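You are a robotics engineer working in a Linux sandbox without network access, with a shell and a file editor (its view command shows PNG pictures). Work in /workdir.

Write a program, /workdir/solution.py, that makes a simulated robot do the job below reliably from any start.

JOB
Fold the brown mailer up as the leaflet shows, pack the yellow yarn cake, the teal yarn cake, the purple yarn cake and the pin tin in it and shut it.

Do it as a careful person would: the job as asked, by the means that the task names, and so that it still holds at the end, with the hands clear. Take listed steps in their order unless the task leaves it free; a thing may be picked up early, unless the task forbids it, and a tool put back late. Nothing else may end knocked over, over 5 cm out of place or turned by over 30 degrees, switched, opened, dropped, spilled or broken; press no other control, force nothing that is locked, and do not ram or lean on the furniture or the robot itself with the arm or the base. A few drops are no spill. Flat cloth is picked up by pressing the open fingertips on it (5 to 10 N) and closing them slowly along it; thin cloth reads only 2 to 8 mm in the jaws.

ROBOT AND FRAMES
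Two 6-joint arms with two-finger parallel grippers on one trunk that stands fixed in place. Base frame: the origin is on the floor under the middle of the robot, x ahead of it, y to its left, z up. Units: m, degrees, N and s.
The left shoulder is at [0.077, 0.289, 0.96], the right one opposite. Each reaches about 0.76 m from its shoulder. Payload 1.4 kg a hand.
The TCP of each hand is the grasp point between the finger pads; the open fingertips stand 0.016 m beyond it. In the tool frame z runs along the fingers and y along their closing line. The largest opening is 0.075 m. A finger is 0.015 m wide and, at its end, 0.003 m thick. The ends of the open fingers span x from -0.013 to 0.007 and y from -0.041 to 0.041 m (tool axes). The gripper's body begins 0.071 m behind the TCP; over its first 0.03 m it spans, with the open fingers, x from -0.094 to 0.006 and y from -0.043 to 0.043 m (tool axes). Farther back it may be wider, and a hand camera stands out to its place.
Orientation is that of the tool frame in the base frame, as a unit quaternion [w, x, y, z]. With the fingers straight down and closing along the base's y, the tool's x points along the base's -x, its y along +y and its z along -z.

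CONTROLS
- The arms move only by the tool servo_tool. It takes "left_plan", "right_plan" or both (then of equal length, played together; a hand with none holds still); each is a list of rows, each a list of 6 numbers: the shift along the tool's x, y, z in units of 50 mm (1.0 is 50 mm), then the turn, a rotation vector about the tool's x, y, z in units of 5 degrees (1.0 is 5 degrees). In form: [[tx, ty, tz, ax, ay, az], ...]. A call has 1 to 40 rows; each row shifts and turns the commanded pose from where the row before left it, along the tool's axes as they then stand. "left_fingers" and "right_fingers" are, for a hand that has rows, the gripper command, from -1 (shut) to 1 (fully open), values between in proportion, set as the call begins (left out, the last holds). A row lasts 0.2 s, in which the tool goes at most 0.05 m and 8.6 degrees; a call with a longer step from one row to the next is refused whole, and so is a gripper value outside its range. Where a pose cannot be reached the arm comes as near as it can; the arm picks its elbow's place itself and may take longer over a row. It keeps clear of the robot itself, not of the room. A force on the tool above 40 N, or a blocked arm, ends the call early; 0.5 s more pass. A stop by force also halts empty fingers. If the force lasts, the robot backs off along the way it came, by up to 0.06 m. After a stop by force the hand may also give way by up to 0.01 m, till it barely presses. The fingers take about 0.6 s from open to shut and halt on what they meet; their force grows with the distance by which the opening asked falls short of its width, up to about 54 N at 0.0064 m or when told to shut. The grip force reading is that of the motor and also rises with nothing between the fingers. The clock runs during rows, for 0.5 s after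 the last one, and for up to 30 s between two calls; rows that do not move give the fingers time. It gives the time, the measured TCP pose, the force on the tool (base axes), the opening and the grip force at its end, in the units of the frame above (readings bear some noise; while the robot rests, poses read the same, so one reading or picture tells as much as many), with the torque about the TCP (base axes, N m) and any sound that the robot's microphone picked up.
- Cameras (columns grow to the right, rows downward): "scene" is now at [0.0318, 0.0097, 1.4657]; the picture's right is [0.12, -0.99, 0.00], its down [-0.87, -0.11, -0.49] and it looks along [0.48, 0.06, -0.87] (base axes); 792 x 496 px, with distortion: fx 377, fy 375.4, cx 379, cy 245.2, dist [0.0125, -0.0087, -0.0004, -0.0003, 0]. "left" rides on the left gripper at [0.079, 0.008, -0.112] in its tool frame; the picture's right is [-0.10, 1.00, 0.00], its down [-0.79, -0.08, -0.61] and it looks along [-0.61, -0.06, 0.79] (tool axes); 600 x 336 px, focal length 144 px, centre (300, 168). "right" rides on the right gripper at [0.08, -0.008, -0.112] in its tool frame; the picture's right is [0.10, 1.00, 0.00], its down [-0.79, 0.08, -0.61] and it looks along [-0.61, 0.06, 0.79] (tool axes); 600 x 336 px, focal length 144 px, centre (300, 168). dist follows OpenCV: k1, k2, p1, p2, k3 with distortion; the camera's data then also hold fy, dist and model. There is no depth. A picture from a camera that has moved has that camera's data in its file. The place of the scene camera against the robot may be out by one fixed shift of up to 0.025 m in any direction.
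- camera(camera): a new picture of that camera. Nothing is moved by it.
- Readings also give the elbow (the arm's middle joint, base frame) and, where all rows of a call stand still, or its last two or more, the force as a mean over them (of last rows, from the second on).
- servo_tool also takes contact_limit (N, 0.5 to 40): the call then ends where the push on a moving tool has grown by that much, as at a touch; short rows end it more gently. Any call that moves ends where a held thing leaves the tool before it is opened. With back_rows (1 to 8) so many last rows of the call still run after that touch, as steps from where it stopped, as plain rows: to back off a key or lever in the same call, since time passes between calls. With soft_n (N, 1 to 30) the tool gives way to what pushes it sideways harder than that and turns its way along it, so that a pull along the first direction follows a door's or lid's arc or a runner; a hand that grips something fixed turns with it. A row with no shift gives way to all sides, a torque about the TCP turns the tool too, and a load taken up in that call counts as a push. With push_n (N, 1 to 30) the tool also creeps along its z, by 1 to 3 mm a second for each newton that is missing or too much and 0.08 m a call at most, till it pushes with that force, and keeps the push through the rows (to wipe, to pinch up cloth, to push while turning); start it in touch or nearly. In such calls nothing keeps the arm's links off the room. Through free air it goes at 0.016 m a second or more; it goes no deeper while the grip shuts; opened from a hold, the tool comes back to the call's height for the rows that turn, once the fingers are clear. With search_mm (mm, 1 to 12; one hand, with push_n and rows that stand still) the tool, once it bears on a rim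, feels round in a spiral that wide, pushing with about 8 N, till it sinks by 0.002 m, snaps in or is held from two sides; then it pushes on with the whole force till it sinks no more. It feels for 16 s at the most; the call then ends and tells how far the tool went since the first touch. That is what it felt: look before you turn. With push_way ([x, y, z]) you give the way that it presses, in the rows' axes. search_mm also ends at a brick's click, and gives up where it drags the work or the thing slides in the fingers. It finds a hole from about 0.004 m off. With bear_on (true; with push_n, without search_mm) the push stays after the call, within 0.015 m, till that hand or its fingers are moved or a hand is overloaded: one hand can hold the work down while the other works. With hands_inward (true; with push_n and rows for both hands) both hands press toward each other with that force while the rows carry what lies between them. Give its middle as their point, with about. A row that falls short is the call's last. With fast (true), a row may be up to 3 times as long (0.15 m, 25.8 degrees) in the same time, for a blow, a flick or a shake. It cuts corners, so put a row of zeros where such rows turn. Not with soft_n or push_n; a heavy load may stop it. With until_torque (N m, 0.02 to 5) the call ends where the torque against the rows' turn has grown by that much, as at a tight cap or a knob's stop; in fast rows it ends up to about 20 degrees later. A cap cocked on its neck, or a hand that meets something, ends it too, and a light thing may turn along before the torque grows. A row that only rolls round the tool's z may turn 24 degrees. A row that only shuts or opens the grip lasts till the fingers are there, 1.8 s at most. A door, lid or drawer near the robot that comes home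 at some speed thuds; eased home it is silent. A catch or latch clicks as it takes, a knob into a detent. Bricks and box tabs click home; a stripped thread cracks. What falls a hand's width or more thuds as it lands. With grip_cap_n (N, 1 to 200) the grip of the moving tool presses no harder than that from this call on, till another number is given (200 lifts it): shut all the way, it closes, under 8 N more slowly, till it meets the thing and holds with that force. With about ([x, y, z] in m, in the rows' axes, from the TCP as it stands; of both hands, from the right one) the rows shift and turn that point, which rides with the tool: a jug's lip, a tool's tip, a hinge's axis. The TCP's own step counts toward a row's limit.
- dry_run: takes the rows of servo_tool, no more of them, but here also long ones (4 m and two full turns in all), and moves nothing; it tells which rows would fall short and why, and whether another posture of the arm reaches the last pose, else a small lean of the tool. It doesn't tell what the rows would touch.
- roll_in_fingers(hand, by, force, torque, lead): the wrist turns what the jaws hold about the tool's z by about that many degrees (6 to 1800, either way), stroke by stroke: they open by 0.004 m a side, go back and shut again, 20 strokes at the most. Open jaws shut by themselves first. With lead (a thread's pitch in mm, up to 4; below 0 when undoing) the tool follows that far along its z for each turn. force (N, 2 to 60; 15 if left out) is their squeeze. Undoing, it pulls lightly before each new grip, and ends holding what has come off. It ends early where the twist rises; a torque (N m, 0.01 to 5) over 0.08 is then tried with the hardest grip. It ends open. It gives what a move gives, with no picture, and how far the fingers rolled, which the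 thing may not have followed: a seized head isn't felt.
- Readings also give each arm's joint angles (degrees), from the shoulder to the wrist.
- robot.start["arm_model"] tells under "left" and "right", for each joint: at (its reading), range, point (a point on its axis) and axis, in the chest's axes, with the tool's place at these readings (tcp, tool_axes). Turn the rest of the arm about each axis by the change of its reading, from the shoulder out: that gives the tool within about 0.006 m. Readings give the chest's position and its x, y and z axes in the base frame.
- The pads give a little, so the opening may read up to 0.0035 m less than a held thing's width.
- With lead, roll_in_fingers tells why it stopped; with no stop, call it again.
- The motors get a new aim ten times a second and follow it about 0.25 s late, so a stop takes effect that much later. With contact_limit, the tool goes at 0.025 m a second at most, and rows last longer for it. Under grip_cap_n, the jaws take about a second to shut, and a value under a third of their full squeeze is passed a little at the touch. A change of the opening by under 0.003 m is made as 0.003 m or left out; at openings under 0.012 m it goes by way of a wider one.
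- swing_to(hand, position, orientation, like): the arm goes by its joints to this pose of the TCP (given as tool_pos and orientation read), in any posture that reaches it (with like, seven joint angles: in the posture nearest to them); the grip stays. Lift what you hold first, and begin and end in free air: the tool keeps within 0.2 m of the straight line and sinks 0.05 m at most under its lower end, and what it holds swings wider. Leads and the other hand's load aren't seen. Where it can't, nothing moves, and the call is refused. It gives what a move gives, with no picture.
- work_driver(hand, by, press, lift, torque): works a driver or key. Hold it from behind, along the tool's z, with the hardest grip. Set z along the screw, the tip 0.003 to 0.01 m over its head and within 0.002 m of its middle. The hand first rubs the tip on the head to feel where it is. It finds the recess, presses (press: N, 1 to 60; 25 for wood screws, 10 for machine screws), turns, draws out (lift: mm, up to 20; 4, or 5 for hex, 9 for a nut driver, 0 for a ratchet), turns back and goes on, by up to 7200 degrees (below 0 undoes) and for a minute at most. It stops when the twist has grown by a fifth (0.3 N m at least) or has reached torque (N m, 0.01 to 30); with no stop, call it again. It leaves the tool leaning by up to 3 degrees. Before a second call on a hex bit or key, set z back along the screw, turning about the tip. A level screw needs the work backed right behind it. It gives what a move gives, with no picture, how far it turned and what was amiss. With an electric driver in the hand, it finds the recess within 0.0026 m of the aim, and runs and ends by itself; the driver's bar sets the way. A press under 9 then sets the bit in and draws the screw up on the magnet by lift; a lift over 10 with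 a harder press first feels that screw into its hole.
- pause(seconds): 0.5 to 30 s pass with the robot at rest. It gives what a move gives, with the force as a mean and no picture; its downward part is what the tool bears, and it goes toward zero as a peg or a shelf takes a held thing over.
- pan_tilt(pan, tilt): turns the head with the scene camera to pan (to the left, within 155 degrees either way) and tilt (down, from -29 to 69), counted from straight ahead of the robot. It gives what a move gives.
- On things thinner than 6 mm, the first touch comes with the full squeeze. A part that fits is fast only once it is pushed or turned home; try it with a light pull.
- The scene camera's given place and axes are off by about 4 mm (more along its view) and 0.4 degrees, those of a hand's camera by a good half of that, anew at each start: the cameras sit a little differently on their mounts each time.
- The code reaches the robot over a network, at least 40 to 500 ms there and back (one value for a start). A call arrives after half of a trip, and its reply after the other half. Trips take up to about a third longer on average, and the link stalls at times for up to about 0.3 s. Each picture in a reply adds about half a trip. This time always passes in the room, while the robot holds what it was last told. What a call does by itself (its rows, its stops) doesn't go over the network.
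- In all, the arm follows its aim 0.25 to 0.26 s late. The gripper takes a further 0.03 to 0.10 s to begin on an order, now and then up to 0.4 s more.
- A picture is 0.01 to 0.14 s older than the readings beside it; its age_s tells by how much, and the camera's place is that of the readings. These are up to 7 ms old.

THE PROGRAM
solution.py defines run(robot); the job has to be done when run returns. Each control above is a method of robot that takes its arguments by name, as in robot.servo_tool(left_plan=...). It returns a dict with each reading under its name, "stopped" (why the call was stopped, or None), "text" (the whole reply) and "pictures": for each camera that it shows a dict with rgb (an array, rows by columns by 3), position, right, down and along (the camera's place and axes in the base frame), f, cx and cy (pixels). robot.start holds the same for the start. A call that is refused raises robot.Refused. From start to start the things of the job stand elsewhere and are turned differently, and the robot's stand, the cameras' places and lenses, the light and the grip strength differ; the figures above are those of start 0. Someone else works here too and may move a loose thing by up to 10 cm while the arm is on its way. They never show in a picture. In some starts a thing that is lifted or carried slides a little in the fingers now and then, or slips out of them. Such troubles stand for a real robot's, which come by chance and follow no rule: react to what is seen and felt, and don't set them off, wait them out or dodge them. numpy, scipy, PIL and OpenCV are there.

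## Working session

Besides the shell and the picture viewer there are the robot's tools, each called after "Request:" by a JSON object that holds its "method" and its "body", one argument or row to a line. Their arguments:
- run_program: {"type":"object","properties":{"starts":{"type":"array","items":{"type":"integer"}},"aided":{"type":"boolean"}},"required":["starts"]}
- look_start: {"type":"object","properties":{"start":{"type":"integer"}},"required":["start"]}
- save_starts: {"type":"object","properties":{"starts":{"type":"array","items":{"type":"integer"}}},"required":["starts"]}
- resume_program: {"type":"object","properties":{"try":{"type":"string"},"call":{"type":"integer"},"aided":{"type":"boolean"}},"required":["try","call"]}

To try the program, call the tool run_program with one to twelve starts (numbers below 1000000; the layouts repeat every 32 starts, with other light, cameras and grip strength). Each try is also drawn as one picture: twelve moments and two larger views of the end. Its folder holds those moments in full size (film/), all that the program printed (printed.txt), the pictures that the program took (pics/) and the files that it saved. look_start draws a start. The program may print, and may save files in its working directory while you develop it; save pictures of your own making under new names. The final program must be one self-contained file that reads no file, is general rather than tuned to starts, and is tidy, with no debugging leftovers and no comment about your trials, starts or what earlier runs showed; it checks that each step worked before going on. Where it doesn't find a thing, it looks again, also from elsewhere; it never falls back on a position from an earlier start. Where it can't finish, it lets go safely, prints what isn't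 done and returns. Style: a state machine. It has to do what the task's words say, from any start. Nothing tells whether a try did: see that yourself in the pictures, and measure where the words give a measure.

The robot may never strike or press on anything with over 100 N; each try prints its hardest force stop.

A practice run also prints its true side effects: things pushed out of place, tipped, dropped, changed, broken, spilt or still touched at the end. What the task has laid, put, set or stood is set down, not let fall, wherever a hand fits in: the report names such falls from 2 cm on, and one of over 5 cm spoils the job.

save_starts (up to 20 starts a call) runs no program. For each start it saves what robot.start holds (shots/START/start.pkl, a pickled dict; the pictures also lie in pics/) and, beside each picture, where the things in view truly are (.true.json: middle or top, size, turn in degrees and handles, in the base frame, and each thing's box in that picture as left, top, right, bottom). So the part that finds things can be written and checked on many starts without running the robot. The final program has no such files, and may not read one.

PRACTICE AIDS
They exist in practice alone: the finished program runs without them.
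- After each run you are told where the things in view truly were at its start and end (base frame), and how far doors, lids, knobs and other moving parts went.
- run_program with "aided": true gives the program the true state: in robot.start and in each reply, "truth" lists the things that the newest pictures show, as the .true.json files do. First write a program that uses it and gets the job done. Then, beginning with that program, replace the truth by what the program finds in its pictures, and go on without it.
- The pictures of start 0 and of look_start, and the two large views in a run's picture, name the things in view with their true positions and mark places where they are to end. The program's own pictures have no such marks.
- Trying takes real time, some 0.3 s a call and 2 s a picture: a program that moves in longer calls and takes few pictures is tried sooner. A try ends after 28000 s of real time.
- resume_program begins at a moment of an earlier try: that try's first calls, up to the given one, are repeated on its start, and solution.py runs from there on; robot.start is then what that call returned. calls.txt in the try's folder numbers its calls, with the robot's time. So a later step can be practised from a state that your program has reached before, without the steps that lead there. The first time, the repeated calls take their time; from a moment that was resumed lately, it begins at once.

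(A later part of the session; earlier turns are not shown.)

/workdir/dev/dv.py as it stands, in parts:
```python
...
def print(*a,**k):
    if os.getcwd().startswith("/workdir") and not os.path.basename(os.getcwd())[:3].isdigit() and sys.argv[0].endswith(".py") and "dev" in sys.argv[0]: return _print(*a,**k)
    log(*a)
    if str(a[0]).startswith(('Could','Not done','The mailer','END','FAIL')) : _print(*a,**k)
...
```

View /workdir/pics/ends.png

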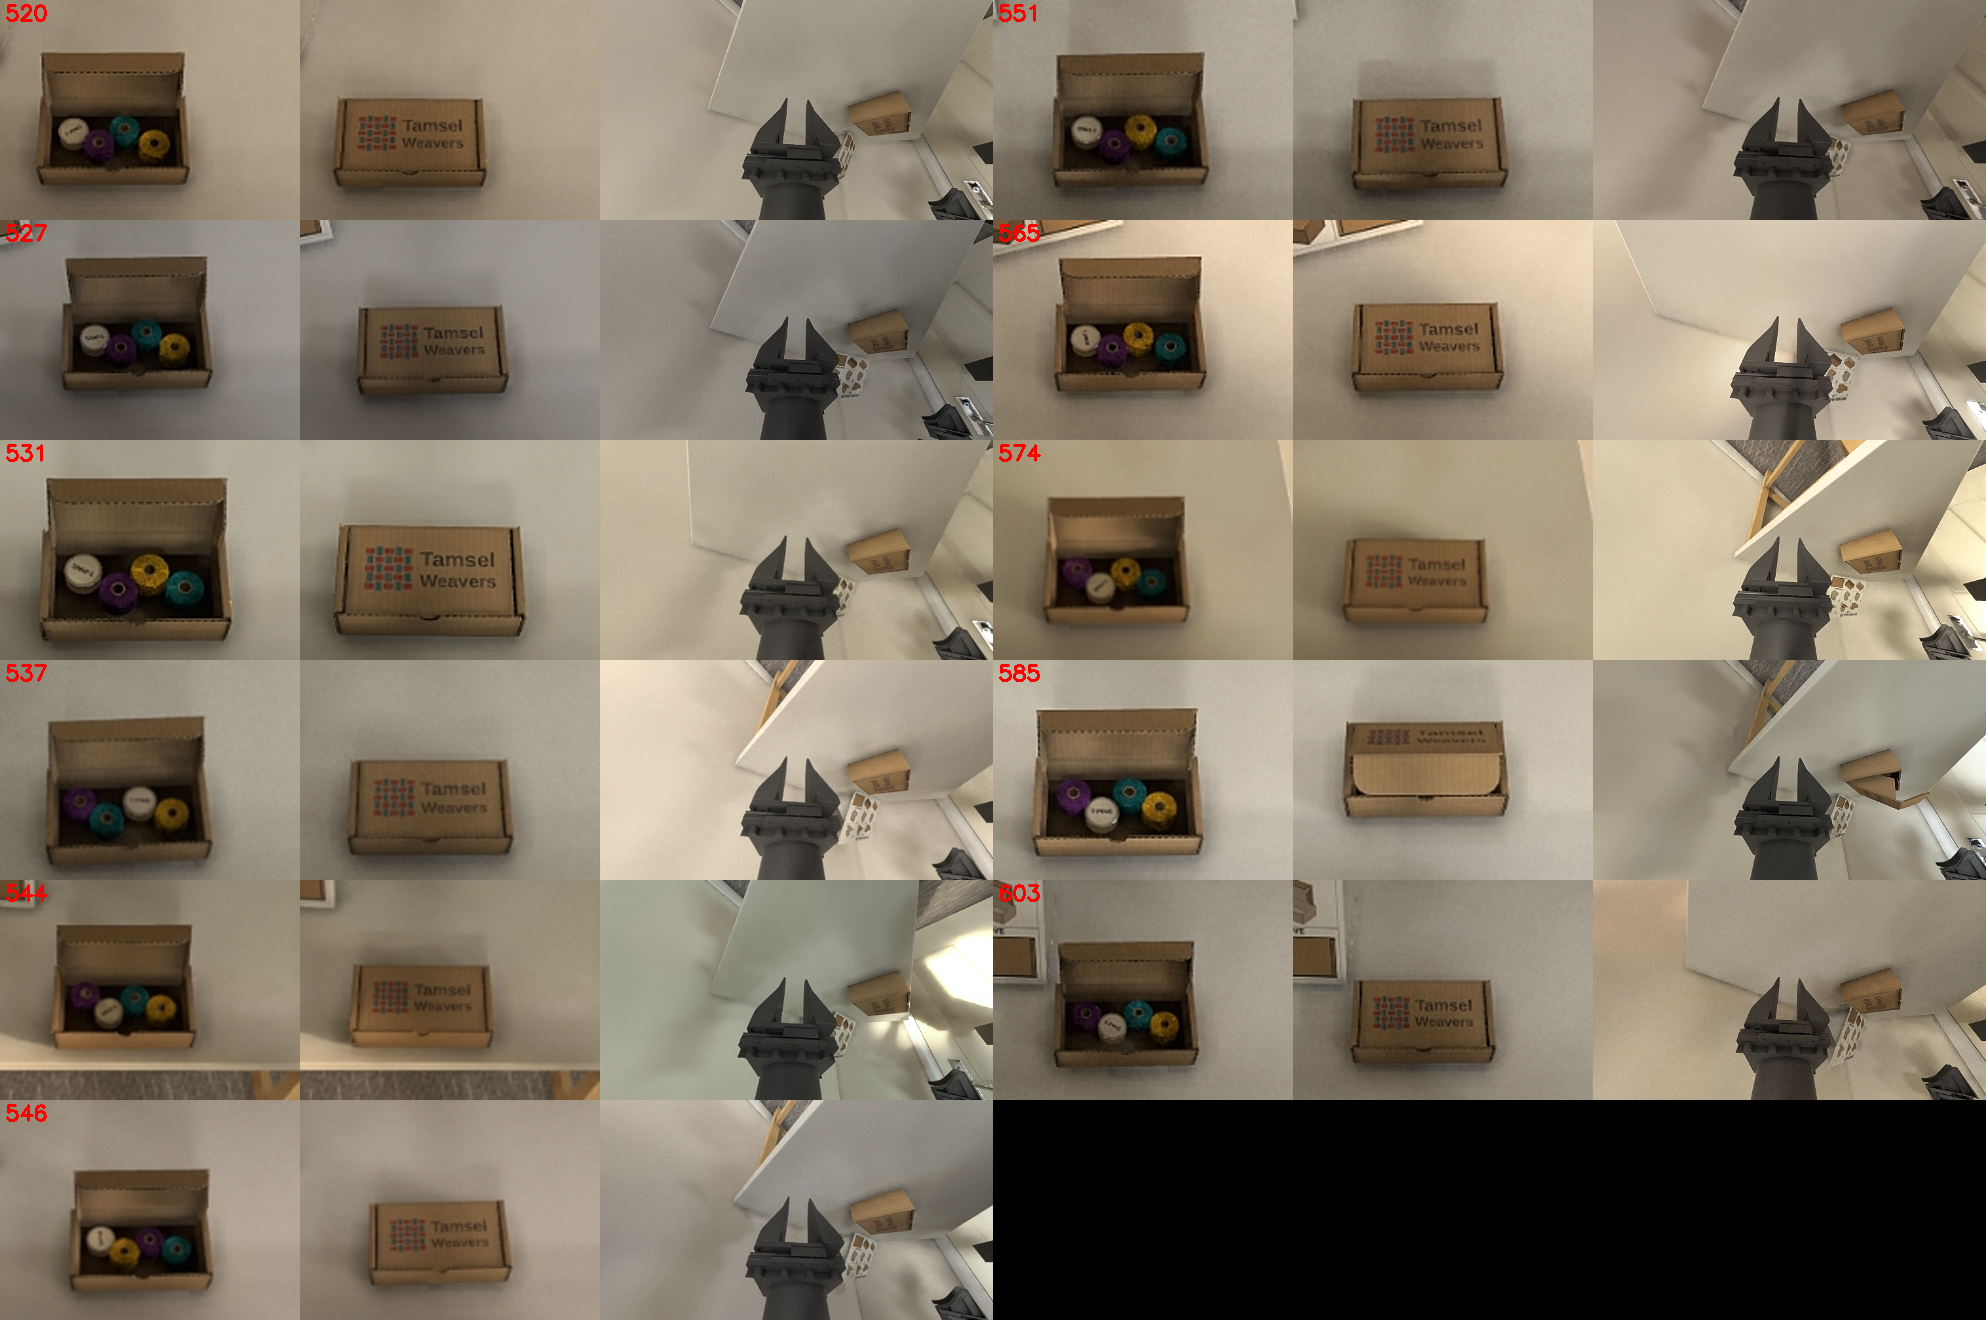

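```bash
cd /workdir; cmp solution.py runs/158_start603/solution.py && cmp solution.py runs/156_start520/solution.py && echo "same as tested"; grep -n -i "open(\|pickle\|truth\|imwrite\|debug\|earlier\|start [0-9]\|run [0-9]\|sleep" solution.py; grep -n "print(" solution.py; head -24 solution.py; python3 - <<'E'
import ast,re
s=open('/workdir/solution.py').read();t=ast.parse(s)
names=[n.name for n in ast.walk(t) if isinstance(n,(ast.FunctionDef,ast.ClassDef))]+[x.id for n in t.body if isinstance(n,ast.Assign) for g in n.targets for x in ast.walk(g) if isinstance(x,ast.Name)]
print('unused:',[n for n in names if len(re.findall(r'\b'+n+r'\b',s))<2 and n!='run'])
E
```

```text
same as tested
2089:            print(f"Could not {todo[0]}: {trouble}")
2095:            print(f"Could not take the hands away: {trouble}")
2096:        print("Not done: " + "; ".join(todo))
2098:        print("The mailer is folded, packed and shut.")
"""Fold the brown mailer as its leaflet shows, pack three yarn cakes and the pin tin, shut it.

Lengths are in millimetres and angles in degrees unless a name says otherwise.  The box frame
has its origin on the table under the middle of the mailer's floor, x towards the lid, y to the left.
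"""
import itertools
import re

import cv2
import numpy as np
from scipy.spatial.transform import Rotation

HANDS = ("left", "right")
SIDE = {"left": 1, "right": -1}
OTHER = {"left": "right", "right": "left"}
RAD = np.pi / 180
UP = np.array([0.0, 0.0, 1.0])
DOWN = np.diag([-1.0, 1.0, -1.0])


class Failure(Exception):
    """A step did not work and could not be made good."""


unused: ['__getitem__']
```

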